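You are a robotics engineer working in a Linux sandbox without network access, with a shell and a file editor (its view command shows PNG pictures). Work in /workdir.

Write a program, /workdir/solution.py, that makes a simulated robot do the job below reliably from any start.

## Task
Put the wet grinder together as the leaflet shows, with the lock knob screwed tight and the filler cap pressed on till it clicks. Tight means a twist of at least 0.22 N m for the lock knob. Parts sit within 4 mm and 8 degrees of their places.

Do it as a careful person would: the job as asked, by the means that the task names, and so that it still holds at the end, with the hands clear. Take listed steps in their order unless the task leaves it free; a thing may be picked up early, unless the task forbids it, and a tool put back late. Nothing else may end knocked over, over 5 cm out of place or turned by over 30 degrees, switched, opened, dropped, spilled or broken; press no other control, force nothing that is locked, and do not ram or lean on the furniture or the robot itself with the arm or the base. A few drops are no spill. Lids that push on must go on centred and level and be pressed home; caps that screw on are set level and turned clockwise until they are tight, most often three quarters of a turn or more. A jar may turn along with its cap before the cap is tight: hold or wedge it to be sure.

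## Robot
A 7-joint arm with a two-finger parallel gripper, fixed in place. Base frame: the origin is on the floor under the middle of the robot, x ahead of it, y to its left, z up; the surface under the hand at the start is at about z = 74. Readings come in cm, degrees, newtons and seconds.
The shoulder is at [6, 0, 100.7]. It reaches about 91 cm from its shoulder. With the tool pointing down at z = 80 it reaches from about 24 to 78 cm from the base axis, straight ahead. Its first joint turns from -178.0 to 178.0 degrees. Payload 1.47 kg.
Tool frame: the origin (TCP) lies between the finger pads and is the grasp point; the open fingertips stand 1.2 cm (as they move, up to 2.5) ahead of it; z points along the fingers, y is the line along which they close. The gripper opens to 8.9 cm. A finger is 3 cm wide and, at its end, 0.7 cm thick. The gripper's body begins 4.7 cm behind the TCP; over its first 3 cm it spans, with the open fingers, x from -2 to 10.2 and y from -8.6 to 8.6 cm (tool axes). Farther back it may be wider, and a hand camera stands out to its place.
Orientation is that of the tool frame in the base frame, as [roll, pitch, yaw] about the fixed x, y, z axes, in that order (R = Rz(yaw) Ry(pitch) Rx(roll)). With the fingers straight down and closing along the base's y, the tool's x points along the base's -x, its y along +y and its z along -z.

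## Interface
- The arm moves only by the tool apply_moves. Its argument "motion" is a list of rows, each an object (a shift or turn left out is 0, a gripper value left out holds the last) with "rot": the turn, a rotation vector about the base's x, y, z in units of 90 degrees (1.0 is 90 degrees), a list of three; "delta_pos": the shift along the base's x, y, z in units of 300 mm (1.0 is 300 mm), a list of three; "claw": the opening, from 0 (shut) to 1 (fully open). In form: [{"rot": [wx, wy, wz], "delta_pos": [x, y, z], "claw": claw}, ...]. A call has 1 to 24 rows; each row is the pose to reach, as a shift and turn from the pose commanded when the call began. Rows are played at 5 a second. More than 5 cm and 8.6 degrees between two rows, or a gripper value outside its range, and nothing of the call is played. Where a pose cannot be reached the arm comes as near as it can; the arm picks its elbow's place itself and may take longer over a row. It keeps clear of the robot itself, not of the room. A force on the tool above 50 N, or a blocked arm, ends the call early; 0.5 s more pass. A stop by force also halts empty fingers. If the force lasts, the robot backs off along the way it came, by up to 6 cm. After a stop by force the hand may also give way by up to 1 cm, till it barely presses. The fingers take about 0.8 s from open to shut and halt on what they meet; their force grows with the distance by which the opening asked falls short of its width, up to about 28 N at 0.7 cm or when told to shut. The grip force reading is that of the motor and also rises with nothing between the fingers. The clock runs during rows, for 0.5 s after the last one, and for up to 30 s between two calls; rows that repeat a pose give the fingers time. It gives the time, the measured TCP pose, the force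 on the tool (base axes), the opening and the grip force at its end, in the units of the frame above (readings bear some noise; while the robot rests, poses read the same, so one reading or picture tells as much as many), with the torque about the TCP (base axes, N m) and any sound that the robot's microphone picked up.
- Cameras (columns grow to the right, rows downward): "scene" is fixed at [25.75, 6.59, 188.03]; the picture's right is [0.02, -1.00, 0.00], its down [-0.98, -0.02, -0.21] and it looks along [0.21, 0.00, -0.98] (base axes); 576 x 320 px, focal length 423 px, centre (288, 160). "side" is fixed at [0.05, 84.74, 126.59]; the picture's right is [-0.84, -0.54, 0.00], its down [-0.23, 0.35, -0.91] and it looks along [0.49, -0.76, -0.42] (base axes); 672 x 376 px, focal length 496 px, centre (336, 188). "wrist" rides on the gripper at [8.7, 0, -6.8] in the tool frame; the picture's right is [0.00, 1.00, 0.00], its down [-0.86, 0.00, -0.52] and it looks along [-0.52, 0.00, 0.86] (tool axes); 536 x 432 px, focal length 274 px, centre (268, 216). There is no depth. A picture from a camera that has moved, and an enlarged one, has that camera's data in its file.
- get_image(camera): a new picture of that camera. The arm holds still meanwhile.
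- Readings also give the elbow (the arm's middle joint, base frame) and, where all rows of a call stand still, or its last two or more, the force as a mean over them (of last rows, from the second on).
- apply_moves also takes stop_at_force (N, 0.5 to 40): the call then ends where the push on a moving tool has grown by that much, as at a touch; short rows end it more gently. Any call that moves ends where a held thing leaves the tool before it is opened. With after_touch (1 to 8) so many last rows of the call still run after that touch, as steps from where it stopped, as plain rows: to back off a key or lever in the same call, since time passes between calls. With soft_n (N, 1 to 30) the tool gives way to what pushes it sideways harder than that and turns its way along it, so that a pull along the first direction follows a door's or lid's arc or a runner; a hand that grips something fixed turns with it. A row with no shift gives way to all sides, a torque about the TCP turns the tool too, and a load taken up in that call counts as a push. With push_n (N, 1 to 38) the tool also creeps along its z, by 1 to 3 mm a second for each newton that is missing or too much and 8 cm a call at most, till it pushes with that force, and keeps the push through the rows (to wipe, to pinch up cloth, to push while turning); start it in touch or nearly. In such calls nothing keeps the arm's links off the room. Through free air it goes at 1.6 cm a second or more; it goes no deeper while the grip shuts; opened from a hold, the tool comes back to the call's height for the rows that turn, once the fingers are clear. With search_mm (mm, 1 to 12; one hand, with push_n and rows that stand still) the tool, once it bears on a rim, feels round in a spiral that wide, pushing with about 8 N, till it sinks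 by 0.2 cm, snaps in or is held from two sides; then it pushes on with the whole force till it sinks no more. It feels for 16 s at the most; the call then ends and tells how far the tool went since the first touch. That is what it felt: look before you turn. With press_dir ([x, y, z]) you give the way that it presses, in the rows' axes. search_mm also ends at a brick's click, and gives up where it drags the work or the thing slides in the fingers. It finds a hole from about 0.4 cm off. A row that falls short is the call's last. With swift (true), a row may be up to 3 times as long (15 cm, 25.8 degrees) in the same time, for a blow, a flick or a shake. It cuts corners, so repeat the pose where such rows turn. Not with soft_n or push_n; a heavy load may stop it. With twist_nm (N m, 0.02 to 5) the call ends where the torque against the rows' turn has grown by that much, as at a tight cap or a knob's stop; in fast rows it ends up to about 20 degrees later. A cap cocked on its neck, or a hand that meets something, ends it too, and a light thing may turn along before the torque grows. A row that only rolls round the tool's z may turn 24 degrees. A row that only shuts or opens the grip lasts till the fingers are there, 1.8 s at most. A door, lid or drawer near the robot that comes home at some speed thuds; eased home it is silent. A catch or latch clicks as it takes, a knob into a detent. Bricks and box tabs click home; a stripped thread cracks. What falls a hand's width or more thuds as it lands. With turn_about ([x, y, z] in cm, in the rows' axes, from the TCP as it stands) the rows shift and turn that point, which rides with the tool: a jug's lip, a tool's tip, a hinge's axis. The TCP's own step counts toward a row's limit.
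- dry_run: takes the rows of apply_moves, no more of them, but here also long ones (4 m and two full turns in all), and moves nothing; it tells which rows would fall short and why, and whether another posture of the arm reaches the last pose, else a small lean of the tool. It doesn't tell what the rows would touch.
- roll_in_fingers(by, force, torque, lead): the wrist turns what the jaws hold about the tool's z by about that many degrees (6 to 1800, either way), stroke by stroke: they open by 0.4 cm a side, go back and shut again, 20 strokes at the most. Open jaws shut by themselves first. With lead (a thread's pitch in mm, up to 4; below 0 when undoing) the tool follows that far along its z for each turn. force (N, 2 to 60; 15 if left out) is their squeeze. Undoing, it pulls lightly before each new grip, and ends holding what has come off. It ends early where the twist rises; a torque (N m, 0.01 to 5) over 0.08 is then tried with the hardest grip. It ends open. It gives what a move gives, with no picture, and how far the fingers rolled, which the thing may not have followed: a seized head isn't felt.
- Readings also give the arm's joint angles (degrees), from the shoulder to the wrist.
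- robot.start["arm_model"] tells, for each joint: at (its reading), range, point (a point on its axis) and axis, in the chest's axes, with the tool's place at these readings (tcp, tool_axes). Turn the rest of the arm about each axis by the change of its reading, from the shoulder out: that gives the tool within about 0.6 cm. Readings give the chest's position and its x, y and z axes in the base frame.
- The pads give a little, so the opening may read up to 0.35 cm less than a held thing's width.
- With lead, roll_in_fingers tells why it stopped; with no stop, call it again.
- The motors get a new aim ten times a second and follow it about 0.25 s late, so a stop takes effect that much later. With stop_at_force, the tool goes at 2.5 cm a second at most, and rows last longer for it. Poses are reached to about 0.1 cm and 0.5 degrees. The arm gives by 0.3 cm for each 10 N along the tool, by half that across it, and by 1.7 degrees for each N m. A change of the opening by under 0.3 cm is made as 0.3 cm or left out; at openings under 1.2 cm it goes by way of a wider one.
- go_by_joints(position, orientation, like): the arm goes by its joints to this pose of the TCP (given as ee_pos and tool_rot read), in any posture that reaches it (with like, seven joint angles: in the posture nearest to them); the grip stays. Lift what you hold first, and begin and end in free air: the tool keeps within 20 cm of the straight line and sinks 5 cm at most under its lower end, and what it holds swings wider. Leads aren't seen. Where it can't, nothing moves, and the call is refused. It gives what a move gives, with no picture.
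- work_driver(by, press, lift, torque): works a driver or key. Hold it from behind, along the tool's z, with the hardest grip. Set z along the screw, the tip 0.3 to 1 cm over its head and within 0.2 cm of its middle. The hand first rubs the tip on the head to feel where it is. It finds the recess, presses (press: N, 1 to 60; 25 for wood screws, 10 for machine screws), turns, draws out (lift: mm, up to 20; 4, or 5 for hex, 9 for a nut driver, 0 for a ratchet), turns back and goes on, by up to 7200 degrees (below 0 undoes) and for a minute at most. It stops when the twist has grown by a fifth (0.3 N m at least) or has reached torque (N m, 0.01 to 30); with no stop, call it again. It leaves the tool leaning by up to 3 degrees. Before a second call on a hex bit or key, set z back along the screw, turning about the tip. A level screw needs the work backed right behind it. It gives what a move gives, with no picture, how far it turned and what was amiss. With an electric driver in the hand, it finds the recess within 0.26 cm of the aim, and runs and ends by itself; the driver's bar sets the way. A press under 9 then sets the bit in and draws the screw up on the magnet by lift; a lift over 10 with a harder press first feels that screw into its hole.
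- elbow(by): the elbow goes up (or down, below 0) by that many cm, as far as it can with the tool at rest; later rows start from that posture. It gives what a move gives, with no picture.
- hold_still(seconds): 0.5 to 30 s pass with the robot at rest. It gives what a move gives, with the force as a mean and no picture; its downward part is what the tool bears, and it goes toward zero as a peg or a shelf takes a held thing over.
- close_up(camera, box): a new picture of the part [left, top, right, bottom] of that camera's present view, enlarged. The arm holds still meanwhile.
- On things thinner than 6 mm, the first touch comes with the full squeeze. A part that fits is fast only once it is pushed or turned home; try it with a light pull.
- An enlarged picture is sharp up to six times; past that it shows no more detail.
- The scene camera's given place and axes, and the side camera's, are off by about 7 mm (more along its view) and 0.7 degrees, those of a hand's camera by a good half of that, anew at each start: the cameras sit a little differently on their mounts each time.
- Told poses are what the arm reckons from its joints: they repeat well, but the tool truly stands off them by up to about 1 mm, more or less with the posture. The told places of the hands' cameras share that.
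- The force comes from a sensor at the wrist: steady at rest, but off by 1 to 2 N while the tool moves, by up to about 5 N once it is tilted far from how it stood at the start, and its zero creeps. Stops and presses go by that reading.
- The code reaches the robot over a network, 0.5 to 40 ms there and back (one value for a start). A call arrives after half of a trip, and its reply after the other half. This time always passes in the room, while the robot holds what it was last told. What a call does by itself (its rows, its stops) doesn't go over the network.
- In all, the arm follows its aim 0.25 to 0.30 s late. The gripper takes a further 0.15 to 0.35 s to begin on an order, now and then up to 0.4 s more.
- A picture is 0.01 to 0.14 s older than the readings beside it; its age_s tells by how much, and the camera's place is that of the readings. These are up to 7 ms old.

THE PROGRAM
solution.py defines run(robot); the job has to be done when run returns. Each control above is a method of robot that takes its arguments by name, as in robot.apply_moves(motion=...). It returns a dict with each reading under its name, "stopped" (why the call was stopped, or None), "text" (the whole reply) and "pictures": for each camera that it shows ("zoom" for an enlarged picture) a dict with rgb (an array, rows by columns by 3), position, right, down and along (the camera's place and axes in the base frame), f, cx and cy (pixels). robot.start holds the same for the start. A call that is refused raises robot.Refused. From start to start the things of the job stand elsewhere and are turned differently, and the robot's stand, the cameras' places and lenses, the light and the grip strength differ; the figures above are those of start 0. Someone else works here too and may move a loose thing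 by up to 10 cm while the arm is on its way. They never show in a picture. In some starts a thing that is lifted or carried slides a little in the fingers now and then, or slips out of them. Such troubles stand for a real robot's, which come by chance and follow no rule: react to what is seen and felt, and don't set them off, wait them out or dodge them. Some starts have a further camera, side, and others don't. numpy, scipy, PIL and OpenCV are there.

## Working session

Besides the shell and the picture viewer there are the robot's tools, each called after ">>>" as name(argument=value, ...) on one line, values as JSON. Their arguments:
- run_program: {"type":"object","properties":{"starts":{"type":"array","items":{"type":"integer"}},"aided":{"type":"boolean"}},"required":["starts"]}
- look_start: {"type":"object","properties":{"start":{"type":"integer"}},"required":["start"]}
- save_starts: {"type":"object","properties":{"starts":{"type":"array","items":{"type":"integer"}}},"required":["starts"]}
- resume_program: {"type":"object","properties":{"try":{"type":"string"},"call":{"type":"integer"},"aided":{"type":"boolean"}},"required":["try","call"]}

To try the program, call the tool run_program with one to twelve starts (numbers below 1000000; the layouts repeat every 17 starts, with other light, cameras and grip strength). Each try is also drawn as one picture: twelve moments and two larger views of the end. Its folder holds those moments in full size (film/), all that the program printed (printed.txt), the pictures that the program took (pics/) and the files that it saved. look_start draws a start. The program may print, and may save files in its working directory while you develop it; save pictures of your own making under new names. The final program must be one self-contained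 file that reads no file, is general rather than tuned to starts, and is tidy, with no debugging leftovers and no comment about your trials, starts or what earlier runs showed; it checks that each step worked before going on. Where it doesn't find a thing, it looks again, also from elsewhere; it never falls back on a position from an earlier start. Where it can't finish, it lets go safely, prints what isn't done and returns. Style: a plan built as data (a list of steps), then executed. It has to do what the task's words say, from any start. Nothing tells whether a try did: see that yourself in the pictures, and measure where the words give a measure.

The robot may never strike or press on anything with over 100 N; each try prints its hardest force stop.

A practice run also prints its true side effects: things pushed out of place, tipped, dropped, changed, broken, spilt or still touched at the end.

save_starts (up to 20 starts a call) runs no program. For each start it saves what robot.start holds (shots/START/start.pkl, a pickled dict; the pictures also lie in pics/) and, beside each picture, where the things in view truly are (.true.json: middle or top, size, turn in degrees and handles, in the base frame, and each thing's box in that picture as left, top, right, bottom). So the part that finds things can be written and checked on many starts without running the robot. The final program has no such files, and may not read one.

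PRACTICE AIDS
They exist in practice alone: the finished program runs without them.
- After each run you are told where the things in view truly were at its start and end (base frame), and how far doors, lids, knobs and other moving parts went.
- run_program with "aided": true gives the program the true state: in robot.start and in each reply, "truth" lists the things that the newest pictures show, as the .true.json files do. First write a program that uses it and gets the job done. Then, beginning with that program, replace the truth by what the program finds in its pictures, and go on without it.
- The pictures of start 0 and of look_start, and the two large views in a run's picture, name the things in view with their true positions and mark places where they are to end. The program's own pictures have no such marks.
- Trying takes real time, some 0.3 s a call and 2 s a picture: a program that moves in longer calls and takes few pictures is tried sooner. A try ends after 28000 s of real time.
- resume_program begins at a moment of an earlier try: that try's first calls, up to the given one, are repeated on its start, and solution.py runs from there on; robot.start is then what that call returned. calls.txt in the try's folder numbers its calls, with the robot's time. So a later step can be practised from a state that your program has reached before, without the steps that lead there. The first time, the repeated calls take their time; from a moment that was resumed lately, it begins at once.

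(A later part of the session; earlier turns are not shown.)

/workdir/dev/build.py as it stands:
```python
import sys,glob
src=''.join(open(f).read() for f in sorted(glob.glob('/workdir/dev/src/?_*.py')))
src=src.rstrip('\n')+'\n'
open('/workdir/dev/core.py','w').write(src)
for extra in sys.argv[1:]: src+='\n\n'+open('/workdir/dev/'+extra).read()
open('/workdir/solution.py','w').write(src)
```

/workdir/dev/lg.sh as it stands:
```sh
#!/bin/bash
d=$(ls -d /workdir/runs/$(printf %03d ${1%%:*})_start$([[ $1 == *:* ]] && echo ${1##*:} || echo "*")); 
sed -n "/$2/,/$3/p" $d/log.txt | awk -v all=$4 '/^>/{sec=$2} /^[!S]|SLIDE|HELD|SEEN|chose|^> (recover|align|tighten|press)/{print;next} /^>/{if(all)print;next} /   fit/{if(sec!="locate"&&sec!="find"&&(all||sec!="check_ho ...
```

```bash
cd /workdir/dev; diff -r src src_076; ./lg.sh 77:159 "STEP 7" "STEP 9" | cut -c1-190 | head -70
```

```text
diff -r src/f_work.py src_076/f_work.py
235c235
<         """Go down till the part is home, feeling for the way where the part, and not the hand, catches."""
---
>         """Go down till the part is home, feeling for the way where it catches."""
247c247
<                     if feels == 2 or self.bench.heights(0.15).gap(arm.tool, HAND_POINTS) < 0.3:
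---
>                     if feels == 2:
STEP 7 place first wiper robot
 chose 2.18 0.0 Grip(depth=2.3,pitch=0,offset=-0.6,heading=180,roll=0.0) -180.0
 fit WIPER [3] [49.26 16.1 81.02] y-44.4 t0.0 d [-0.01 -0.02 -0.01] q0.98
 fit WIPER [2,3] [49.26 16.11 81. ] y-44.5 t0.0 d [-0. -0.01 -0.02] q0.90
 435.9 2 [49.47,15.91,81.94] [-179.9,-14.5,-44.6] F [0.0,0.4,0.2] M [-0.05,-0.02,0.01] w 1.47 27.4
 fit WIPER [4] [49.28 16.11 80.99] y-44.7 t0.5 d [ 0.01 -0.01 -0.01] q0.74
 HELD second wiper pick [-0.51 0. 0.83] seen-held (([ 0.01,-0. , 0.01]),([0.04,0.52,0.11]))
 HELD injected [0.09 0. 0.64] [ 0. -14.5 0. ]
 fit HOLDER [5] [33.87 29.72 92.41] y-129.2 t0.0 d [-0.01 0. 0. ] q0.96
 SLIDE second wiper [0.11 0.03 0.61] [ 0.03 -14.28 -0.47]
 465.0 24 {sf: 6.0} [36.35,32.71,92.39] [-179.7,-14.3,50.3] F [-0.2,0.3,2.1] M [-0.09,0.03,0.01] w 1.47 27.3 stopped in row 24: FORCE
 fit WIPER [8] [36.11 32.5 91.28] y50.6 t0.0 d [-0.03 -0.07 -0.14] q0.84
 SEEN True lk 0.75
STEP 8 place second wiper robot
 chose 2.79 0.0 Grip(depth=2.3,pitch=-10,offset=0.6,heading=0.0,roll=0.0) 0.0
 fit WIPER [11] [54.94 10.51 81.02] y-44.5 t0.0 d [-0. 0.02 0.01] q0.82
 fit WIPER [10,11] [54.95 10.49 81.01] y-44.5 t0.0 d [ 0. 0. -0.01] q0.84
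 491.0 2 [54.88,10.46,81.8] [179.8,4.0,135.6] F [0.2,0.7,0.3] M [-0.03,-0.03,0.01] w 1.47 27.8
 fit WIPER [12] [54.96 10.43 80.96] y-45.1 t1.0 d [ 0.06 -0.02 -0.05] q0.88
 HELD first wiper pick [0.03 0. 0.79] seen-held (([-0.05, 0.03, 0.05]),([ 0.16,-0.95, 0.73]))
 HELD injected [-0.97 0. 0.56] [ 0. 14. 0.]
 fit HOLDER [13] [33.86 29.71 92.41] y-129.1 t0.0 d [-0.01 -0.01 0. ] q0.86
 SLIDE first wiper [-1.04 -0.01 0.56] [ 0.2 14.14 -0.1 ]
 518.5 24 {sf: 6.0} [31.65,26.98,92.75] [179.5,3.6,51.1] F [-0.9,-0.5,0.3] M [-0.02,-0.02,0.03] w 1.47 28.2 stopped in row 22: FORCE
 519.5 5 {sf: 6.0} [31.61,26.99,92.73] [179.8,3.8,51.1] F [-2.7,-1.0,1.2] M [0.05,-0.18,0.04] w 1.47 28.2 stopped in row 3: FORCE
 fit HOLDER [17] [33.88 29.71 92.41] y-129.1 t0.0 d [0.02 0. 0. ] q0.94
 544.2 24 {sf: 6.0} [31.66,26.98,92.84] [179.5,4.3,50.6] F [-3.0,-2.2,2.3] M [0.09,-0.29,0.07] w 1.47 27.6 stopped in row 22: FORCE
 545.5 6 {sf: 6.0} [31.65,27.0,92.8] [179.5,3.9,50.6] F [-0.6,-0.2,0.0] M [0.0,-0.06,0.01] w 1.47 27.9 stopped in row 4: FORCE
 fit HOLDER [21] [33.86 29.7 92.41] y-128.8 t0.0 d [-0.02 -0.01 0. ] q0.92
 570.4 24 {sf: 6.0} [31.71,26.98,92.88] [179.7,4.7,51.3] F [-1.7,-1.5,1.9] M [0.1,-0.12,0.02] w 1.47 28.2 stopped in row 21: FORCE
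 571.5 6 {sf: 6.0} [31.71,26.98,92.86] [179.8,4.4,51.3] F [-0.9,0.0,0.4] M [-0.02,-0.07,0.01] w 1.47 27.9 stopped in row 3: FORCE
! transfer it does not go on lk 0.14
> recover
 612.6 20 {sf: 4.0} [54.87,10.62,84.4] [179.9,4.4,135.1] F [-0.2,0.0,1.1] M [0.01,0.0,0.02] w 1.47 28.1 stopped in row 7: FORCE
 613.6 16 {sf: 4.0} [54.88,10.62,84.4] [179.9,4.4,135.1] F [-0.3,-0.1,0.9] M [0.03,0.0,0.02] w 1.47 28.1 stopped in row 3: FORCE
 620.3 2 {'push_n': 10,} [54.94,10.45,81.8] [-179.8,4.0,135.1] F [-0.6,0.5,1.1] M [-0.04,-0.03,0.01] w 1.47 27.6 the tool went since the first touch: [0.09,-0.19,-2.59] stopped in row 2: it 
 chose 2.79 0.0 Grip(depth=2.3,pitch=-10,offset=0.6,heading=0.0,roll=0.0) 0.0
 fit WIPER [31] [54.96 10.45 81.04] y-45.2 t0.0 d [-0.01 -0.02 0.01] q1.00
 fit WIPER [30,31] [54.98 10.42 81. ] y-45.2 t0.0 d [ 0.01 0.01 -0.04] q0.99
 647.2 2 [55.66,9.72,81.03] [179.9,-10.1,135.0] F [-0.6,0.0,0.9] M [0.01,-0.09,0.01] w 1.47 28.1
 fit WIPER [32] [54.96 10.41 80.99] y-45.1 t0.8 d [-0.01 0. -0.01] q0.94
 HELD first wiper pick [0.96 0. 0.2 ] seen-held (([ 0. ,-0. , 0.01]),([-0.2 ,-0.71, 0.02]))
 fit HOLDER [33] [33.87 29.71 92.41] y-129.2 t0.0 d [ 0. 0.01 -0. ] q0.89
 SLIDE first wiper [-0.32 -0.01 1.29] [-0.01 1.6 -0.23]
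 674.6 24 {sf: 6.0} [31.12,26.25,92.85] [179.9,-9.3,50.5] F [-0.4,-0.6,2.3] M [0.02,0.0,0.03] w 1.47 27.8 stopped in row 24: FORCE
 fit WIPER [36] [31.5 26.74 91.21] y-129.0 t0.5 d [-0.03 -0.06 -0.21] q0.87
 SEEN True lk 0.64
```

```bash
cd /workdir/dev; rm -rf src_077; cp -r src src_077; python build.py; cp ../solution.py clean_077.py; awk 'length>120' ../solution.py | wc -l; grep -nE "open\(|pickle|truth|import " ../solution.py; python -m pyflakes ../solution.py 2>&1 | head; tail -16 ../solution.py; md5sum ../solution.py
```

```text
0
7:from contextlib import suppress
8:from copy import copy
9:from dataclasses import dataclass
10:from itertools import product
11:from typing import Callable, Optional
13:import cv2
14:import numpy as np
15:from numpy.linalg import inv, norm
16:from scipy.spatial.transform import Rotation
python3.13: No module named pyflakes
            self.release(self.bench.load, arm.tool @ self.bench.held)
        self.bench.travel(at_ease(bearing(arm.tool[:3, 3])))


def run(robot):
    fitter, undone = Fitter(robot), list(PLAN)
    try:
        while undone:
            fitter.carry_out(undone[0])
            undone.pop(0)
    except Trouble as trouble:
        print(f'Giving up: {trouble}.  Not done: ' + ', '.join(f'{step.action} {step.part}' for step in undone))
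    try:
        fitter.stand_clear()
    except Trouble as trouble:
        print(f'The hand could not be drawn back: {trouble}')
beb211bba3707dd5a059650b22135199  ../solution.py
```

>>> run_program(starts=[164,165,166,167,168,169,170,171,172,173,174,175])

```text
start 164: the program ran to its end; ended at 897 s after 507 calls; force stops 0; side effects: none; picture: runs/078_start164/film.png
truly, at the start (base frame, cm): wet grinder middle [48.4, -29.7, 85.6], turned -134.0 degrees; drive ring middle [37.8, -51.6, 75.0], turned -136.0 degrees; grinder drum middle [58.0, -4.9, 79.4], turned -135.0 degrees; nylon washer middle [29.5, -59.6, 75.4], turned -136.0 degrees; roller holder middle [30.5, -46.2, 77.3], turned -136.0 degrees; roller stone middle [20.9, -34.6, 78.2], turned -136.0 degrees; batter wiper middle [25.5, -39.9, 77.7], turned 134.0 degrees; roller stone middle [14.2, -41.1, 78.2], turned -136.0 degrees; batter wiper middle [19.7, -45.5, 77.7], turned 134.0 degrees; pressure plate middle [24.2, -52.9, 75.2], turned -136.0 degrees; steel spring middle [32.9, -55.7, 75.3], turned -136.0 degrees; drum lid middle [78.9, -21.3, 77.9], turned -125.0 degrees; lock knob middle [42.7, -57.4, 75.5], turned -136.0 degrees; filler cap middle [35.6, -63.8, 75.1], turned -136.0 degrees; teal tray middle [27.6, -49.0, 76.7], turned -136.0 degrees
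truly, at the end (base frame, cm): wet grinder middle [48.4, -29.7, 85.6], turned -134.0 degrees; drive ring middle [45.0, -26.3, 82.1], turned -13.0 degrees; grinder drum middle [44.9, -26.4, 88.1], turned -177.0 degrees; nylon washer middle [44.9, -26.3, 91.3], turned -100.0 degrees; roller holder middle [44.9, -26.3, 89.4], turned -134.0 degrees; roller stone middle [41.5, -30.0, 88.3], turned -132.0 degrees; batter wiper middle [49.3, -30.4, 88.1], turned -134.0 degrees; roller stone middle [48.3, -22.5, 88.3], turned 49.0 degrees; batter wiper middle [40.6, -22.1, 88.1], turned 46.0 degrees; pressure plate middle [45.0, -26.3, 93.2], turned -103.0 degrees; steel spring middle [44.9, -26.2, 94.9], turned -105.0 degrees; drum lid middle [45.0, -26.4, 96.6], turned -140.0 degrees; lock knob middle [44.9, -26.3, 97.0], turned -154.0 degrees; filler cap middle [45.0, -26.4, 100.1], turned 23.0 degrees

start 165: the program ran to its end; ended at 1046 s after 627 calls; force stops 0; side effects: none; picture: runs/078_start165/film.png
truly, at the start (base frame, cm): wet grinder middle [51.2, 10.8, 85.6], turned -86.0 degrees; drive ring middle [59.9, -9.1, 75.0], turned -88.0 degrees; grinder drum middle [40.2, 39.6, 79.4], turned -87.0 degrees; nylon washer middle [60.2, -20.6, 75.4], turned -88.0 degrees; roller holder middle [50.9, -10.9, 77.3], turned -88.0 degrees; roller stone middle [35.9, -10.2, 78.2], turned -88.0 degrees; batter wiper middle [42.9, -10.3, 77.7], turned -178.0 degrees; roller stone middle [36.1, -19.5, 78.2], turned -88.0 degrees; batter wiper middle [43.1, -18.3, 77.7], turned -178.0 degrees; pressure plate middle [51.7, -20.1, 75.2], turned -88.0 degrees; steel spring middle [59.5, -15.4, 75.3], turned -88.0 degrees; drum lid middle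 [64.4, 40.3, 77.9], turned -87.0 degrees; lock knob middle [67.4, -9.4, 75.5], turned -88.0 degrees; filler cap middle [67.3, -18.9, 75.1], turned -88.0 degrees
truly, at the end (base frame, cm): wet grinder middle [51.2, 10.8, 85.6], turned -86.0 degrees; drive ring middle [46.3, 10.5, 82.1], turned 4.0 degrees; grinder drum middle [46.4, 10.5, 88.1], turned -129.0 degrees; nylon washer middle [46.3, 10.5, 91.3], turned -69.0 degrees; roller holder middle [46.3, 10.5, 89.4], turned -86.0 degrees; roller stone middle [45.8, 15.5, 88.3], turned 96.0 degrees; batter wiper middle [52.3, 10.9, 88.1], turned -86.0 degrees; roller stone middle [46.8, 5.4, 88.3], turned -84.0 degrees; batter wiper middle [40.3, 10.1, 88.1], turned 94.0 degrees; pressure plate middle [46.3, 10.5, 93.2], turned -54.0 degrees; drum lid middle [46.4, 10.5, 96.6], turned -111.0 degrees; lock knob middle [46.3, 10.5, 97.0], turned -111.0 degrees; filler cap middle [46.4, 10.5, 100.1], turned 65.0 degrees
place roller holder: it slipped out of the fingers
place first stone: it slipped out of the fingers
place first stone: it slipped out of the fingers
place first stone: it slipped out of the fingers
place first stone: it slipped out of the fingers

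start 166: the program ran to its end; ended at 932 s after 551 calls; force stops 0; side effects: none; picture: runs/078_start166/film.png
truly, at the start (base frame, cm): wet grinder middle [60.4, 2.2, 85.6], turned -87.0 degrees; drive ring middle [68.5, -19.1, 75.0], turned -92.0 degrees; grinder drum middle [49.9, 28.8, 79.4], turned -83.0 degrees; nylon washer middle [68.0, -30.6, 75.4], turned -92.0 degrees; roller holder middle [59.5, -20.3, 77.3], turned -92.0 degrees; roller stone middle [44.5, -18.5, 78.2], turned -92.0 degrees; batter wiper middle [51.5, -19.2, 77.7], turned 178.0 degrees; roller stone middle [44.1, -27.8, 78.2], turned -92.0 degrees; batter wiper middle [51.2, -27.2, 77.7], turned 178.0 degrees; pressure plate middle [59.6, -29.5, 75.2], turned -92.0 degrees; steel spring middle [67.8, -25.4, 75.3], turned -92.0 degrees; drum lid middle [74.6, 28.1, 77.9], turned -92.0 degrees; lock knob middle [76.0, -19.9, 75.5], turned -92.0 degrees; filler cap middle [75.3, -29.4, 75.1], turned -92.0 degrees
truly, at the end (base frame, cm): wet grinder middle [60.4, 2.2, 85.6], turned -87.0 degrees; drive ring middle [55.4, 2.0, 82.1], turned 160.0 degrees; grinder drum middle [55.4, 2.0, 88.1], turned -106.0 degrees; roller holder middle [55.5, 2.0, 89.4], turned -86.0 degrees; roller stone middle [55.0, 7.0, 88.3], turned 95.0 degrees; batter wiper middle [61.4, 2.3, 88.1], turned -86.0 degrees; roller stone middle [55.9, -3.1, 88.3], turned -84.0 degrees; batter wiper middle [49.5, 1.6, 88.1], turned 94.0 degrees; pressure plate middle [55.4, 2.0, 93.2], turned -68.0 degrees; steel spring middle [55.4, 1.9, 94.9], turned -69.0 degrees; drum lid middle [55.4, 2.0, 96.6], turned -112.0 degrees; lock knob middle [55.4, 2.0, 97.0], turned -170.0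 degrees; filler cap middle [55.4, 2.0, 100.1], turned -99.0 degrees
place lid: it slipped out of the fingers

start 167: the program ran to its end; ended at 854 s after 495 calls; force stops 0; side effects: none; picture: runs/078_start167/film.png
truly, at the start (base frame, cm): wet grinder middle [29.4, 45.5, 85.6], turned -43.0 degrees; drive ring middle [51.2, 37.9, 75.0], turned -44.0 degrees; grinder drum middle [6.1, 57.0, 79.4], turned -41.0 degrees; nylon washer middle [59.5, 30.0, 75.4], turned -44.0 degrees; roller holder middle [46.1, 30.4, 77.3], turned -44.0 degrees; roller stone middle [34.9, 20.3, 78.2], turned -44.0 degrees; batter wiper middle [40.0, 25.2, 77.7], turned -134.0 degrees; roller stone middle [41.6, 13.9, 78.2], turned -44.0 degrees; batter wiper middle [45.7, 19.6, 77.7], turned -134.0 degrees; pressure plate middle [53.0, 24.4, 75.2], turned -44.0 degrees; steel spring middle [55.4, 33.2, 75.3], turned -44.0 degrees; drum lid middle [21.4, 78.1, 77.9], turned -45.0 degrees; lock knob middle [56.7, 43.0, 75.5], turned -44.0 degrees; filler cap middle [63.4, 36.2, 75.1], turned -44.0 degrees; teal tray middle [48.9, 27.6, 76.7], turned -44.0 degrees
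truly, at the end (base frame, cm): wet grinder middle [29.4, 45.5, 85.6], turned -43.0 degrees; grinder drum middle [26.0, 41.8, 88.1], turned -80.0 degrees; roller holder middle [25.9, 41.8, 89.4], turned -46.0 degrees; roller stone middle [29.6, 38.3, 88.3], turned -41.0 degrees; batter wiper middle [30.3, 46.0, 88.1], turned -46.0 degrees; roller stone middle [22.2, 45.4, 88.3], turned 139.0 degrees; batter wiper middle [21.6, 37.7, 88.1], turned 134.0 degrees; pressure plate middle [26.0, 41.9, 93.2], turned -9.0 degrees; steel spring middle [25.9, 41.9, 94.9], turned -20.0 degrees; drum lid middle [26.0, 41.9, 96.6], turned -58.0 degrees; lock knob middle [26.0, 41.8, 97.0], turned -87.0 degrees; filler cap middle [26.0, 41.9, 100.2], turned 129.0 degrees

start 168: the program ran to its end; ended at 862 s after 499 calls; force stops 0; side effects: none; picture: runs/078_start168/film.png
truly, at the start (base frame, cm): wet grinder middle [50.0, 8.4, 85.6], turned -92.0 degrees; drive ring middle [59.5, -13.8, 75.0], turned -89.0 degrees; grinder drum middle [39.5, 33.7, 79.4], turned -92.0 degrees; nylon washer middle [59.7, -25.3, 75.4], turned -89.0 degrees; roller holder middle [50.5, -15.4, 77.3], turned -89.0 degrees; roller stone middle [35.5, -14.5, 78.2], turned -89.0 degrees; batter wiper middle [42.5, -14.8, 77.7], turned -179.0 degrees; roller stone middle [35.7, -23.8, 78.2], turned -89.0 degrees; batter wiper middle [42.6, -22.8, 77.7], turned -179.0 degrees; pressure plate middle [51.2, -24.6, 75.2], turned -89.0 degrees; steel spring middle [59.1, -20.1, 75.3], turned -89.0 degrees; drum lid middle [65.9, 35.1, 77.9], turned -76.0 degrees; lock knob middle [67.0, -14.2, 75.5], turned -89.0 degrees; filler cap middle [66.9, -23.7, 75.1],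 turned -89.0 degrees; teal tray middle [50.6, -19.4, 76.7], turned -89.0 degrees
truly, at the end (base frame, cm): wet grinder middle [50.0, 8.4, 85.6], turned -92.0 degrees; grinder drum middle [45.1, 8.4, 88.1], turned -134.0 degrees; nylon washer middle [45.1, 8.5, 91.3], turned -59.0 degrees; roller holder middle [45.1, 8.5, 89.4], turned -94.0 degrees; roller stone middle [44.9, 3.4, 88.3], turned -89.0 degrees; batter wiper middle [51.1, 8.1, 88.1], turned -94.0 degrees; roller stone middle [45.3, 13.6, 88.3], turned 91.0 degrees; batter wiper middle [39.1, 9.0, 88.1], turned 86.0 degrees; pressure plate middle [45.1, 8.4, 93.2], turned -55.0 degrees; steel spring middle [45.1, 8.5, 94.9], turned -65.0 degrees; drum lid middle [45.2, 8.4, 96.6], turned -94.0 degrees; lock knob middle [45.1, 8.5, 97.0], turned -128.0 degrees; filler cap middle [45.2, 8.4, 100.1], turned 77.0 degrees

start 169: the program ran to its end; ended at 958 s after 556 calls; force stops 0; side effects: none; picture: runs/078_start169/film.png
truly, at the start (base frame, cm): wet grinder middle [42.3, 36.4, 85.6], turned -48.0 degrees; drive ring middle [61.5, 28.3, 75.0], turned -45.0 degrees; grinder drum middle [17.4, 45.6, 79.4], turned -44.0 degrees; nylon washer middle [69.7, 20.2, 75.4], turned -45.0 degrees; roller holder middle [56.2, 20.9, 77.3], turned -45.0 degrees; roller stone middle [44.8, 11.0, 78.2], turned -45.0 degrees; batter wiper middle [50.0, 15.8, 77.7], turned -135.0 degrees; roller stone middle [51.4, 4.5, 78.2], turned -45.0 degrees; batter wiper middle [55.7, 10.1, 77.7], turned -135.0 degrees; pressure plate middle [63.1, 14.7, 75.2], turned -45.0 degrees; steel spring middle [65.6, 23.5, 75.3], turned -45.0 degrees; drum lid middle [33.1, 69.0, 77.9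], turned -23.0 degrees; lock knob middle [67.2, 33.2, 75.5], turned -45.0 degrees; filler cap middle [73.7, 26.3, 75.1], turned -45.0 degrees; teal tray middle [59.0, 18.0, 76.7], turned -45.0 degrees
truly, at the end (base frame, cm): wet grinder middle [42.3, 36.4, 85.6], turned -48.0 degrees; drive ring middle [38.7, 33.1, 82.1], turned -151.0 degrees; grinder drum middle [38.7, 33.1, 88.1], turned -79.0 degrees; roller holder middle [38.7, 33.1, 89.4], turned -47.0 degrees; roller stone middle [35.0, 36.8, 88.3], turned 136.0 degrees; batter wiper middle [43.0, 37.2, 88.1], turned -47.0 degrees; roller stone middle [42.2, 29.5, 88.3], turned -44.0 degrees; batter wiper middle [34.2, 29.0, 88.1], turned 133.0 degrees; pressure plate middle [38.6, 33.0, 93.2], turned -18.0 degrees; drum lid middle [38.7, 33.1, 96.6], turned -46.0 degrees; lock knob middle [38.6, 33.1, 97.0], turned -72.0 degrees; filler cap middle [38.7, 33.1, 100.1], turned -52.0 degrees
place drive ring: it slipped out of the fingers

start 170: the program ran to its end; ended at 877 s after 507 calls; force stops 0; side effects: none; picture: runs/078_start170/film.png
truly, at the start (base frame, cm): wet grinder middle [49.3, 10.5, 85.6], turned -87.0 degrees; drive ring middle [60.3, -9.6, 75.0], turned -91.0 degrees; grinder drum middle [39.8, 37.6, 79.4], turned -88.0 degrees; nylon washer middle [60.2, -21.1, 75.4], turned -91.0 degrees; roller holder middle [51.3, -10.9, 77.3], turned -91.0 degrees; roller stone middle [36.3, -9.6, 78.2], turned -91.0 degrees; batter wiper middle [43.3, -10.1, 77.7], turned 179.0 degrees; roller stone middle [36.2, -18.9, 78.2], turned -91.0 degrees; batter wiper middle [43.2, -18.1, 77.7], turned 179.0 degrees; pressure plate middle [51.7, -20.1, 75.2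], turned -91.0 degrees; steel spring middle [59.7, -15.9, 75.3], turned -91.0 degrees; drum lid middle [63.5, 37.2, 77.9], turned -94.0 degrees; lock knob middle [67.8, -10.2, 75.5], turned -91.0 degrees; filler cap middle [67.4, -19.7, 75.1], turned -91.0 degrees; teal tray middle [51.3, -14.9, 76.7], turned -91.0 degrees
truly, at the end (base frame, cm): wet grinder middle [49.3, 10.5, 85.6], turned -87.0 degrees; drive ring middle [44.4, 10.3, 82.1], turned 1.0 degrees; grinder drum middle [44.4, 10.2, 88.1], turned -129.0 degrees; nylon washer middle [44.4, 10.3, 91.3], turned 1.0 degrees; roller holder middle [44.4, 10.3, 89.4], turned -87.0 degrees; roller stone middle [44.8, 5.1, 88.3], turned -85.0 degrees; batter wiper middle [50.3, 10.6, 88.1], turned -87.0 degrees; roller stone middle [44.0, 15.3, 88.3], turned 96.0 degrees; batter wiper middle [38.4, 10.0, 88.1], turned 93.0 degrees; pressure plate middle [44.3, 10.2, 93.2], turned -55.0 degrees; drum lid middle [44.4, 10.3, 96.6], turned -110.0 degrees; lock knob middle [44.3, 10.2, 97.0], turned -109.0 degrees; filler cap middle [44.4, 10.3, 100.1], turned 61.0 degrees
place lid: it is not where it was

start 171: the program ran to its end; ended at 876 s after 504 calls; force stops 0; side effects: none; picture: runs/078_start171/film.png
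truly, at the start (base frame, cm): wet grinder middle [45.0, 17.9, 85.6], turned -86.0 degrees; drive ring middle [55.1, -4.4, 75.0], turned -88.0 degrees; grinder drum middle [34.5, 42.5, 79.4], turned -90.0 degrees; nylon washer middle [55.5, -15.9, 75.4], turned -88.0 degrees; roller holder middle [46.2, -6.2, 77.3], turned -88.0 degrees; roller stone middle [31.1, -5.6, 78.2], turned -88.0 degrees; batter wiper middle [38.1, -5.7, 77.7], turned -178.0 degrees; roller stone middle [31.4, -14.9, 78.2], turned -88.0 degrees; batter wiper middle [38.4, -13.7, 77.7], turned -178.0 degrees; pressure plate middle [47.0, -15.4, 75.2], turned -88.0 degrees; steel spring middle [54.8, -10.7, 75.3], turned -88.0 degrees; drum lid middle [59.9, 45.3, 77.9], turned -85.0 degrees; lock knob middle [62.6, -4.7, 75.5], turned -88.0 degrees; filler cap middle [62.6, -14.2, 75.1], turned -88.0 degrees; teal tray middle [46.3, -10.2, 76.7], turned -88.0 degrees
truly, at the end (base frame, cm): wet grinder middle [45.0, 17.9, 85.6], turned -86.0 degrees; drive ring middle [40.1, 17.5, 82.1], turned 6.0 degrees; grinder drum middle [40.1, 17.5, 88.1], turned -116.0 degrees; nylon washer middle [40.1, 17.4, 91.3], turned -48.0 degrees; roller holder middle [40.1, 17.5, 89.4], turned -85.0 degrees; roller stone middle [40.7, 12.4, 88.3], turned -83.0 degrees; batter wiper middle [46.1, 18.1, 88.1], turned -85.0 degrees; roller stone middle [39.5, 22.5, 88.3], turned 97.0 degrees; batter wiper middle [34.1, 16.9, 88.1], turned 95.0 degrees; pressure plate middle [40.1, 17.5, 93.2], turned -42.0 degrees; steel spring middle [40.0, 17.5, 94.9], turned -47.0 degrees; drum lid middle [40.2, 17.5, 96.6], turned -99.0 degrees; lock knob middle [40.1, 17.5, 97.0], turned -106.0 degrees; filler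 cap middle [40.2, 17.5, 100.1], turned 90.0 degrees

start 172: the program ran to its end; ended at 955 s after 554 calls; force stops 0; side effects: none; picture: runs/078_start172/film.png
truly, at the start (base frame, cm): wet grinder middle [36.6, -33.9, 85.6], turned -137.0 degrees; drive ring middle [31.8, -58.0, 75.0], turned -135.0 degrees; grinder drum middle [50.9, -12.0, 79.4], turned -135.0 degrees; nylon washer middle [23.7, -66.1, 75.4], turned -135.0 degrees; roller holder middle [24.4, -52.7, 77.3], turned -135.0 degrees; roller stone middle [14.6, -41.3, 78.2], turned -135.0 degrees; batter wiper middle [19.3, -46.5, 77.7], turned 135.0 degrees; roller stone middle [8.0, -47.9, 78.2], turned -135.0 degrees; batter wiper middle [13.6, -52.1, 77.7], turned 135.0 degrees; pressure plate middle [18.2, -59.5, 75.2], turned -135.0 degrees; steel spring middle [27.0, -62.1, 75.3], turned -135.0 degrees; drum lid middle [71.0, -28.5, 77.9], turned -138.0 degrees; lock knob middle [36.8, -63.6, 75.5], turned -135.0 degrees; filler cap middle [29.8, -70.2, 75.1], turned -135.0 degrees
truly, at the end (base frame, cm): wet grinder middle [36.6, -33.9, 85.6], turned -137.0 degrees; drive ring middle [33.3, -30.3, 82.1], turned -93.0 degrees; grinder drum middle [33.2, -30.3, 88.1], turned -155.0 degrees; nylon washer middle [33.2, -30.3, 91.3], turned -144.0 degrees; roller holder middle [33.2, -30.3, 89.4], turned -137.0 degrees; roller stone middle [36.9, -26.7, 88.3], turned 47.0 degrees; batter wiper middle [37.4, -34.7, 88.1], turned -137.0 degrees; roller stone middle [29.7, -33.9, 88.3], turned -134.0 degrees; batter wiper middle [29.1, -26.0, 88.1], turned 43.0 degrees; pressure plate middle [33.3, -30.3, 93.2], turned -107.0 degrees; steel spring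 middle [33.2, -30.3, 94.9], turned -115.0 degrees; drum lid middle [33.2, -30.2, 96.6], turned -161.0 degrees; lock knob middle [33.2, -30.3, 97.0], turned 142.0 degrees; filler cap middle [33.2, -30.2, 100.1], turned -127.0 degrees

start 173: the program ran to its end; ended at 909 s after 520 calls; force stops 0; side effects: none; picture: runs/078_start173/film.png
truly, at the start (base frame, cm): wet grinder middle [25.7, 48.7, 85.6], turned -46.0 degrees; drive ring middle [47.4, 42.4, 75.0], turned -45.0 degrees; grinder drum middle [2.5, 61.4, 79.4], turned -41.0 degrees; nylon washer middle [55.5, 34.3, 75.4], turned -45.0 degrees; roller holder middle [42.1, 35.0, 77.3], turned -45.0 degrees; roller stone middle [30.7, 25.2, 78.2], turned -45.0 degrees; batter wiper middle [35.9, 29.9, 77.7], turned -135.0 degrees; roller stone middle [37.2, 18.6, 78.2], turned -45.0 degrees; batter wiper middle [41.5, 24.2, 77.7], turned -135.0 degrees; pressure plate middle [48.9, 28.8, 75.2], turned -45.0 degrees; steel spring middle [51.5, 37.6, 75.3], turned -45.0 degrees; drum lid middle [18.7, 80.3, 77.9], turned -42.0 degrees; lock knob middle [53.0, 47.4, 75.5], turned -45.0 degrees; filler cap middle [59.5, 40.4, 75.1], turned -45.0 degrees
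truly, at the end (base frame, cm): wet grinder middle [25.7, 48.7, 85.6], turned -46.0 degrees; grinder drum middle [22.2, 45.3, 88.1], turned -77.0 degrees; roller holder middle [22.1, 45.3, 89.4], turned -48.0 degrees; roller stone middle [25.6, 41.7, 88.3], turned -45.0 degrees; batter wiper middle [26.5, 49.3, 88.1], turned -48.0 degrees; roller stone middle [18.6, 48.9, 88.3], turned 136.0 degrees; batter wiper middle [17.7, 41.2, 88.1], turned 132.0 degrees; pressure plate middle [22.1, 45.3, 93.2], turned -5.0 degrees; drum lid middle [22.1, 45.3, 96.6], turned -58.0 degrees; lock knob middle [22.1, 45.3, 97.0], turned 174.0 degrees; filler cap middle [22.1, 45.3, 100.1], turned 131.0 degrees
place pressure plate: it slipped out of the fingers

start 174: the program ran to its end; ended at 947 s after 556 calls; force stops 0; side effects: none; picture: runs/078_start174/film.png
truly, at the start (base frame, cm): wet grinder middle [39.0, 39.6, 85.6], turned -48.0 degrees; drive ring middle [62.1, 34.4, 75.0], turned -44.0 degrees; grinder drum middle [16.6, 53.5, 79.4], turned -46.0 degrees; nylon washer middle [70.4, 26.4, 75.4], turned -44.0 degrees; roller holder middle [56.9, 26.9, 77.3], turned -44.0 degrees; roller stone middle [45.7, 16.9, 78.2], turned -44.0 degrees; batter wiper middle [50.8, 21.6, 77.7], turned -134.0 degrees; roller stone middle [52.4, 10.4, 78.2], turned -44.0 degrees; batter wiper middle [56.6, 16.1, 77.7], turned -134.0 degrees; pressure plate middle [63.9, 20.8, 75.2], turned -44.0 degrees; drum lid middle [35.9, 72.4, 77.9], turned -49.0 degrees; lock knob middle [67.7, 39.4, 75.5], turned -44.0 degrees; filler cap middle [74.3, 32.6, 75.1], turned -44.0 degrees
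truly, at the end (base frame, cm): wet grinder middle [39.0, 39.6, 85.6], turned -48.0 degrees; drive ring middle [35.3, 36.4, 82.1], turned -3.0 degrees; grinder drum middle [35.3, 36.4, 88.1], turned -71.0 degrees; roller holder middle [35.3, 36.4, 89.4], turned -47.0 degrees; roller stone middle [38.9, 32.6, 88.3], turned -46.0 degrees; batter wiper middle [39.7, 40.5, 88.1], turned -47.0 degrees; roller stone middle [31.7, 40.0, 88.3], turned 135.0 degrees; batter wiper middle [30.8, 32.4, 88.1], turned 133.0 degrees; pressure plate middle [35.3, 36.3, 93.2], turned -17.0 degrees; drum lid middle [35.3, 36.3, 96.6], turned -57.0 degrees; filler cap middle [35.3, 36.3, 100.1], turned -51.0 degrees
place lock knob: the fingers did not close on it

start 175: the program ran to its end; ended at 878 s after 506 calls; force stops 0; side effects: none; picture: runs/078_start175/film.png
truly, at the start (base frame, cm): wet grinder middle [36.3, 34.4, 85.6], turned -45.0 degrees; drive ring middle [62.5, 28.1, 75.0], turned -45.0 degrees; grinder drum middle [15.6, 47.4, 79.4], turned -45.0 degrees; nylon washer middle [70.6, 20.0, 75.4], turned -45.0 degrees; roller holder middle [57.1, 20.7, 77.3], turned -45.0 degrees; roller stone middle [45.7, 11.0, 78.2], turned -45.0 degrees; batter wiper middle [50.9, 15.7, 77.7], turned -135.0 degrees; roller stone middle [52.2, 4.4, 78.2], turned -45.0 degrees; batter wiper middle [56.5, 10.0, 77.7], turned -135.0 degrees; pressure plate middle [64.0, 14.6, 75.2], turned -45.0 degrees; steel spring middle [66.5, 23.3, 75.3], turned -45.0 degrees; drum lid middle [31.1, 67.8, 77.9], turned -56.0 degrees; lock knob middle [68.2, 33.1, 75.5], turned -45.0 degrees; filler cap middle [74.6, 26.1, 75.1], turned -45.0 degrees;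 teal tray middle [59.9, 17.9, 76.7], turned -45.0 degrees
truly, at the end (base frame, cm): wet grinder middle [36.3, 34.4, 85.6], turned -45.0 degrees; drive ring middle [32.9, 30.9, 82.1], turned -49.0 degrees; grinder drum middle [32.9, 30.9, 88.1], turned -94.0 degrees; nylon washer middle [32.8, 30.9, 91.3], turned -86.0 degrees; roller holder middle [32.9, 30.9, 89.4], turned -47.0 degrees; roller stone middle [36.5, 27.3, 88.3], turned -43.0 degrees; batter wiper middle [37.2, 35.1, 88.1], turned -47.0 degrees; roller stone middle [29.2, 34.5, 88.3], turned 137.0 degrees; batter wiper middle [28.5, 26.8, 88.1], turned 133.0 degrees; pressure plate middle [32.8, 31.0, 93.2], turned -11.0 degrees; steel spring middle [32.8, 30.8, 94.9], turned -21.0 degrees; drum lid middle [32.9, 31.0, 96.6], turned -77.0 degrees; lock knob middle [32.8, 30.9, 97.0], turned -78.0 degrees; filler cap middle [32.9, 31.0, 100.1], turned 41.0 degrees
place drum: it is not where it was
```

View /workdir/runs/078_start174/film.png

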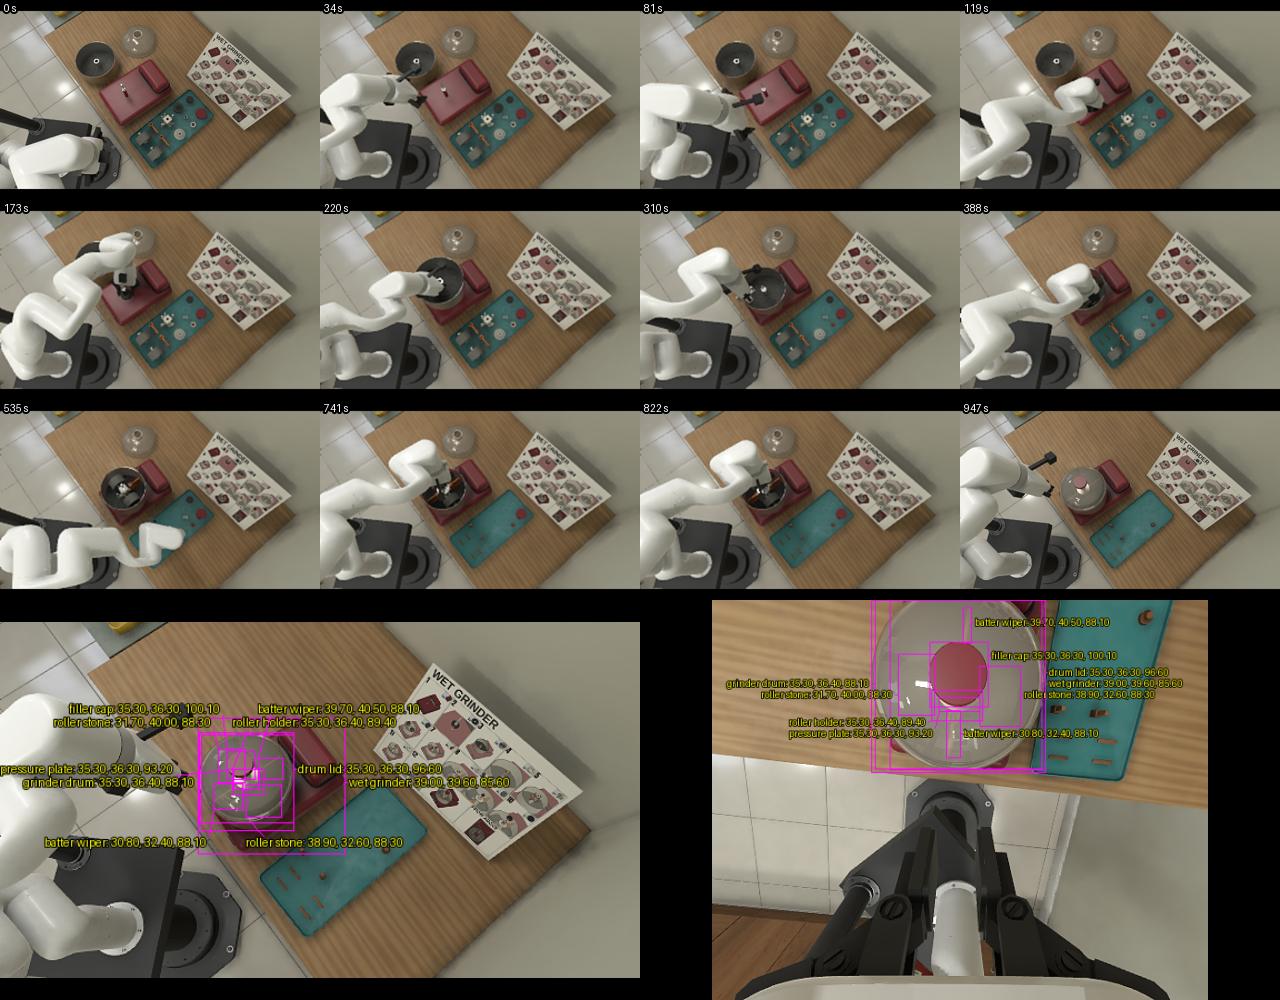

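View /workdir/runs/078_start165/film.png

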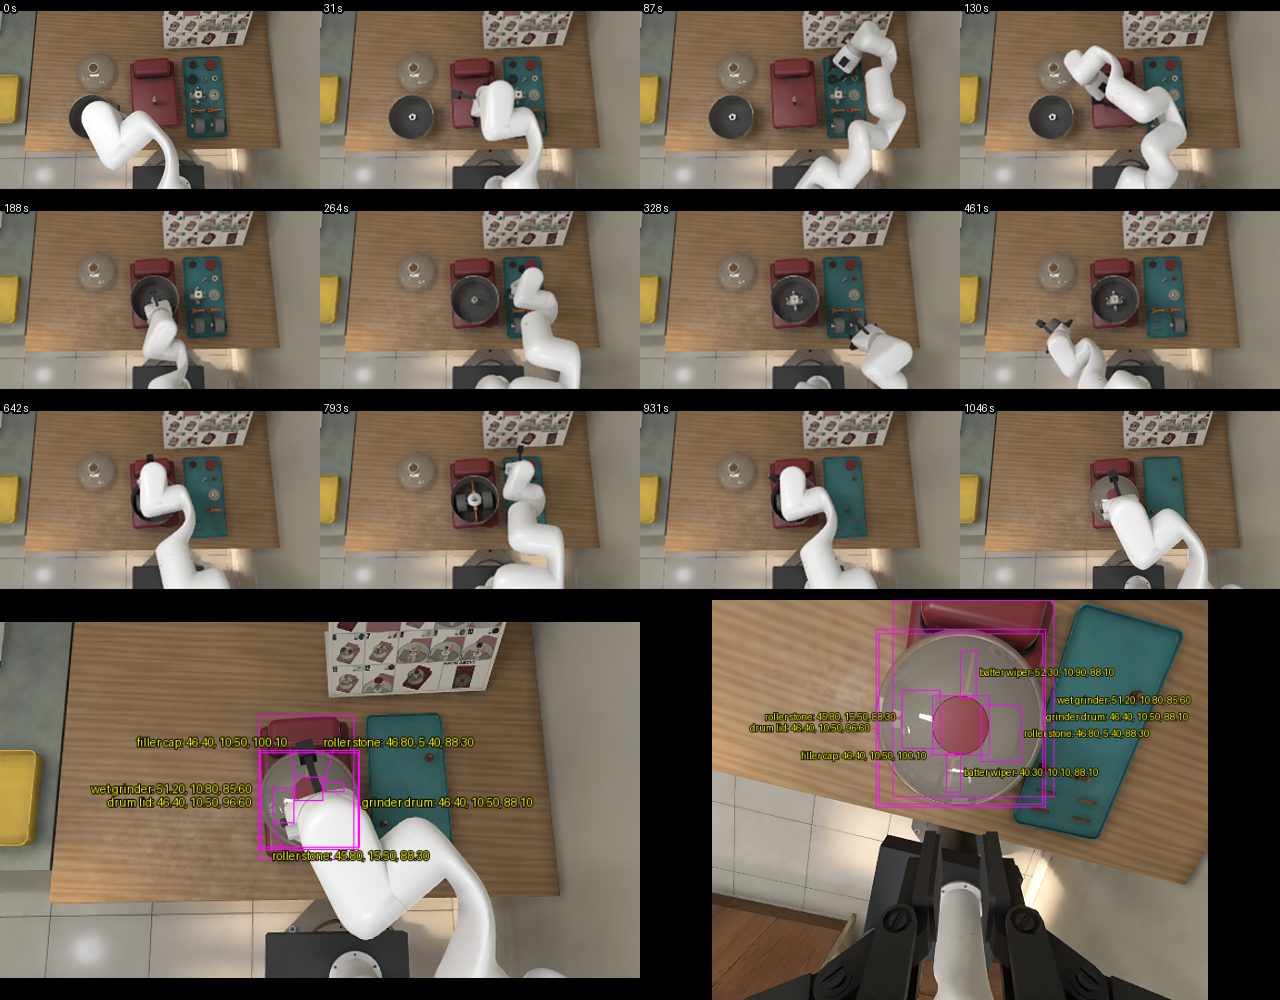

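```bash
cd /workdir/runs; ls 078_start174 078_start174/film; ls 078_start174/pics | wc -l; sed -n '1,3p;470,500p' 078_start174/calls.txt | cut -c1-220; cat ../dev/chk.py | head -40
```

```text
078_start174:
calls.txt
film
film.png
pics
printed.txt
solution.py

078_start174/film:
00_0s.png
01_34s.png
02_81s.png
03_119s.png
04_173s.png
05_220s.png
06_310s.png
07_388s.png
08_535s.png
09_741s.png
10_822s.png
11_947s.png
260
1 0.0 s get_image
2 4.6 s go_by_joints
3 6.6 s apply_moves
470 803.4 s apply_moves
471 806.5 s apply_moves
472 808.1 s apply_moves
473 812.0 s apply_moves
474 813.3 s apply_moves
475 816.6 s apply_moves
476 818.7 s apply_moves
477 822.5 s apply_moves
478 824.1 s apply_moves
479 827.2 s apply_moves
480 828.8 s apply_moves
481 831.7 s apply_moves
482 833.0 s apply_moves
483 834.6 s apply_moves
484 836.7 s apply_moves
485 837.7 s apply_moves
486 839.1 s apply_moves
487 842.2 s apply_moves
488 842.2 s close_up
489 844.0 s apply_moves
490 844.0 s close_up
491 849.5 s apply_moves
492 851.1 s apply_moves
493 851.1 s get_image
494 851.1 s close_up
495 852.7 s apply_moves
496 854.3 s apply_moves
497 854.3 s close_up
498 855.7 s apply_moves
499 856.6 s apply_moves
500 857.6 s apply_moves
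import pickle,numpy as np
from scipy.spatial.transform import Rotation as Rot
np.set_printoptions(precision=2,suppress=True,linewidth=200)
for s in range(17):
    d=pickle.load(open(f'shots/{s}/start.pkl','rb')); p=d['pictures']['wrist']
    R=Rot.from_euler('xyz',d['tool_rot'],degrees=True).as_matrix()
    if s==0: print(d.keys()); print(d['arm_model']); print({k:v for k,v in p.items() if k!='rgb'})
    print(s,np.array(d['ee_pos']),np.array(d['tool_rot']),R.T@(np.array(p['position'])-d['ee_pos']),R.T@p['along'],round(p['f'],1),p['rgb'].shape,d['chest position'],np.array(d['joint angles']).round())
```

```bash
cd /workdir/runs; ls 078_start174/pics | tail -36 | grep png | tr '\n' ' '; echo; awk '$2>310 && $2<530' 078_start165/calls.txt | awk '{printf "%s:%s:%s ", $1,$2,substr($4,1,5)}'; echo; ls 078_start165/pics | grep png | sed -n '45,95p' | tr '\n' ' '; cat 078_start165/pics/$(ls 078_start165/pics | grep json | sed -n 60p)
```

```text
482_zoom.png 537_zoom.png 539_zoom.png 542_wrist.png 543_zoom.png 546_zoom.png 552_zoom.png 555_zoom.png 561_zoom.png 569_zoom.png 572_wrist.png 573_zoom.png 576_zoom.png 582_zoom.png 589_zoom.png 591_zoom.png 593_zoom.png 601_zoom.png 
179:310.1:apply 180:311.2:apply 181:311.9:apply 182:312.8:apply 183:314.7:apply 184:316.2:apply 185:317.9:apply 186:319.2:apply 187:321.1:apply 188:322.5:apply 189:324.0:apply 190:325.3:apply 191:325.3:close 192:328.3:apply 193:329.8:apply 194:329.8:get_i 195:330.0:close 196:331.7:apply 197:335.2:apply 198:335.2:close 199:336.3:apply 200:337.2:apply 201:338.2:apply 202:342.1:apply 203:344.1:apply 204:344.1:close 205:346.2:apply 206:347.9:apply 207:349.8:apply 208:351.7:apply 209:357.1:apply 210:357.1:get_i 211:357.3:close 212:358.4:apply 213:361.9:apply 214:365.4:apply 215:365.4:close 216:366.6:apply 217:367.5:apply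 218:368.4:apply 219:372.1:apply 220:374.2:apply 221:374.2:close 222:376.3:apply 223:380.0:apply 224:380.0:close 225:381.9:apply 226:386.8:apply 227:391.3:apply 228:395.1:apply 229:395.1:close 230:396.9:apply 231:397.8:apply 232:398.7:apply 233:400.1:apply 234:401.4:apply 235:403.4:apply 236:404.7:apply 237:406.4:apply 238:406.4:get_i 239:406.5:close 240:407.5:apply 241:409.3:apply 242:409.3:close 243:410.4:apply 244:411.3:apply 245:412.2:apply 246:416.0:apply 247:417.8:apply 248:417.8:close 249:419.9:apply 250:421.7:apply 251:423.9:apply 252:425.8:apply 253:430.6:apply 254:430.6:get_i 255:430.7:close 256:431.8:apply 257:434.8:apply 258:434.8:close 259:436.1:apply 260:437.0:apply 261:437.9:apply 262:441.7:apply 263:443.5:apply 264:443.5:close 265:445.6:apply 266:448.4:apply 267:450.1:apply 268:451.9:apply 269:461.3:apply 270:461.3:get_i 271:461.4:close 272:462.4:apply 273:465.4:apply 274:465.4:close 275:466.6:apply 276:467.5:apply 277:468.4:apply 278:472.1:apply 279:474.2:apply 280:474.2:close 281:476.3:apply 282:478.9:apply 283:480.9:apply 284:482.8:apply 285:492.0:apply 286:492.0:get_i 287:492.0:close 288:493.1:apply 289:496.1:apply 290:496.1:close 291:497.4:apply 292:498.4:apply 293:499.3:apply 294:503.0:apply 295:504.8:apply 296:504.8:close 297:506.9:apply 298:509.9:apply 299:514.0:apply 300:515.3:apply 301:515.3:close 302:517.0:apply 303:517.0:close 304:520.2:apply 305:521.9:apply 306:521.9:close 307:523.7:apply 308:524.6:apply 309:525.5:apply 
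171_wrist.png 172_zoom.png 175_zoom.png 182_zoom.png 186_zoom.png 189_zoom.png 191_zoom.png 202_zoom.png 206_zoom.png 223_zoom.png 227_wrist.png 228_zoom.png 231_zoom.png 237_zoom.png 244_wrist.png 245_zoom.png 250_zoom.png 256_zoom.png 259_zoom.png 265_zoom.png 274_wrist.png 275_zoom.png 279_zoom.png 285_zoom.png 292_wrist.png 293_zoom.png 296_zoom.png 302_zoom.png 309_wrist.png 310_zoom.png 313_zoom.png 319_zoom.png 326_wrist.png 327_zoom.png 330_zoom.png 336_zoom.png 341_zoom.png 343_zoom.png 347_zoom.png 356_zoom.png 362_wrist.png 363_zoom.png 367_zoom.png 373_zoom.png 378_zoom.png 380_zoom.png 385_zoom.png 394_zoom.png 397_zoom.png 403_wrist.png 404_zoom.png {"position": [35.72, -10.96, 96.85], "right": [0.6429, -0.7659, 0.0032], "down": [-0.7464, -0.6255, 0.2274], "along": [-0.1721, -0.1486, -0.9738], "f": 737.9, "cx": 266.4, "cy": 390.7, "age_s": 0.02}
```

```bash
cd /workdir/dev; cat > mg.py <<'EOF'
import sys,glob,cv2,numpy as np
def montage(files,labels,out,cols=6,w=230):
    tiles=[]
    for f,l in zip(files,labels):
        im=cv2.imread(f); im=cv2.resize(im,(w,int(w*0.806)),interpolation=cv2.INTER_AREA)
        cv2.putText(im,l,(3,14),0,0.45,(0,255,255),1); tiles.append(im)
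    while len(tiles)%cols: tiles.append(0*tiles[0])
    cv2.imwrite(out,np.vstack([np.hstack(tiles[i:i+cols]) for i in range(0,len(tiles),cols)]))
if __name__=='__main__':
    d,a,b,out=sys.argv[1],int(sys.argv[2]),int(sys.argv[3]),sys.argv[4]
    fs=[f for f in sorted(glob.glob(f'/workdir/runs/{d}/pics/*.png')) if a<=int(f.split('/')[-1][:3])<=b]
    montage(fs,[f.split('/')[-1][:-4] for f in fs],out)
EOF
python mg.py 078_start165 227 356 m1.png; python mg.py 078_start174 420 601 m2.png
```

```text
(no output)
```

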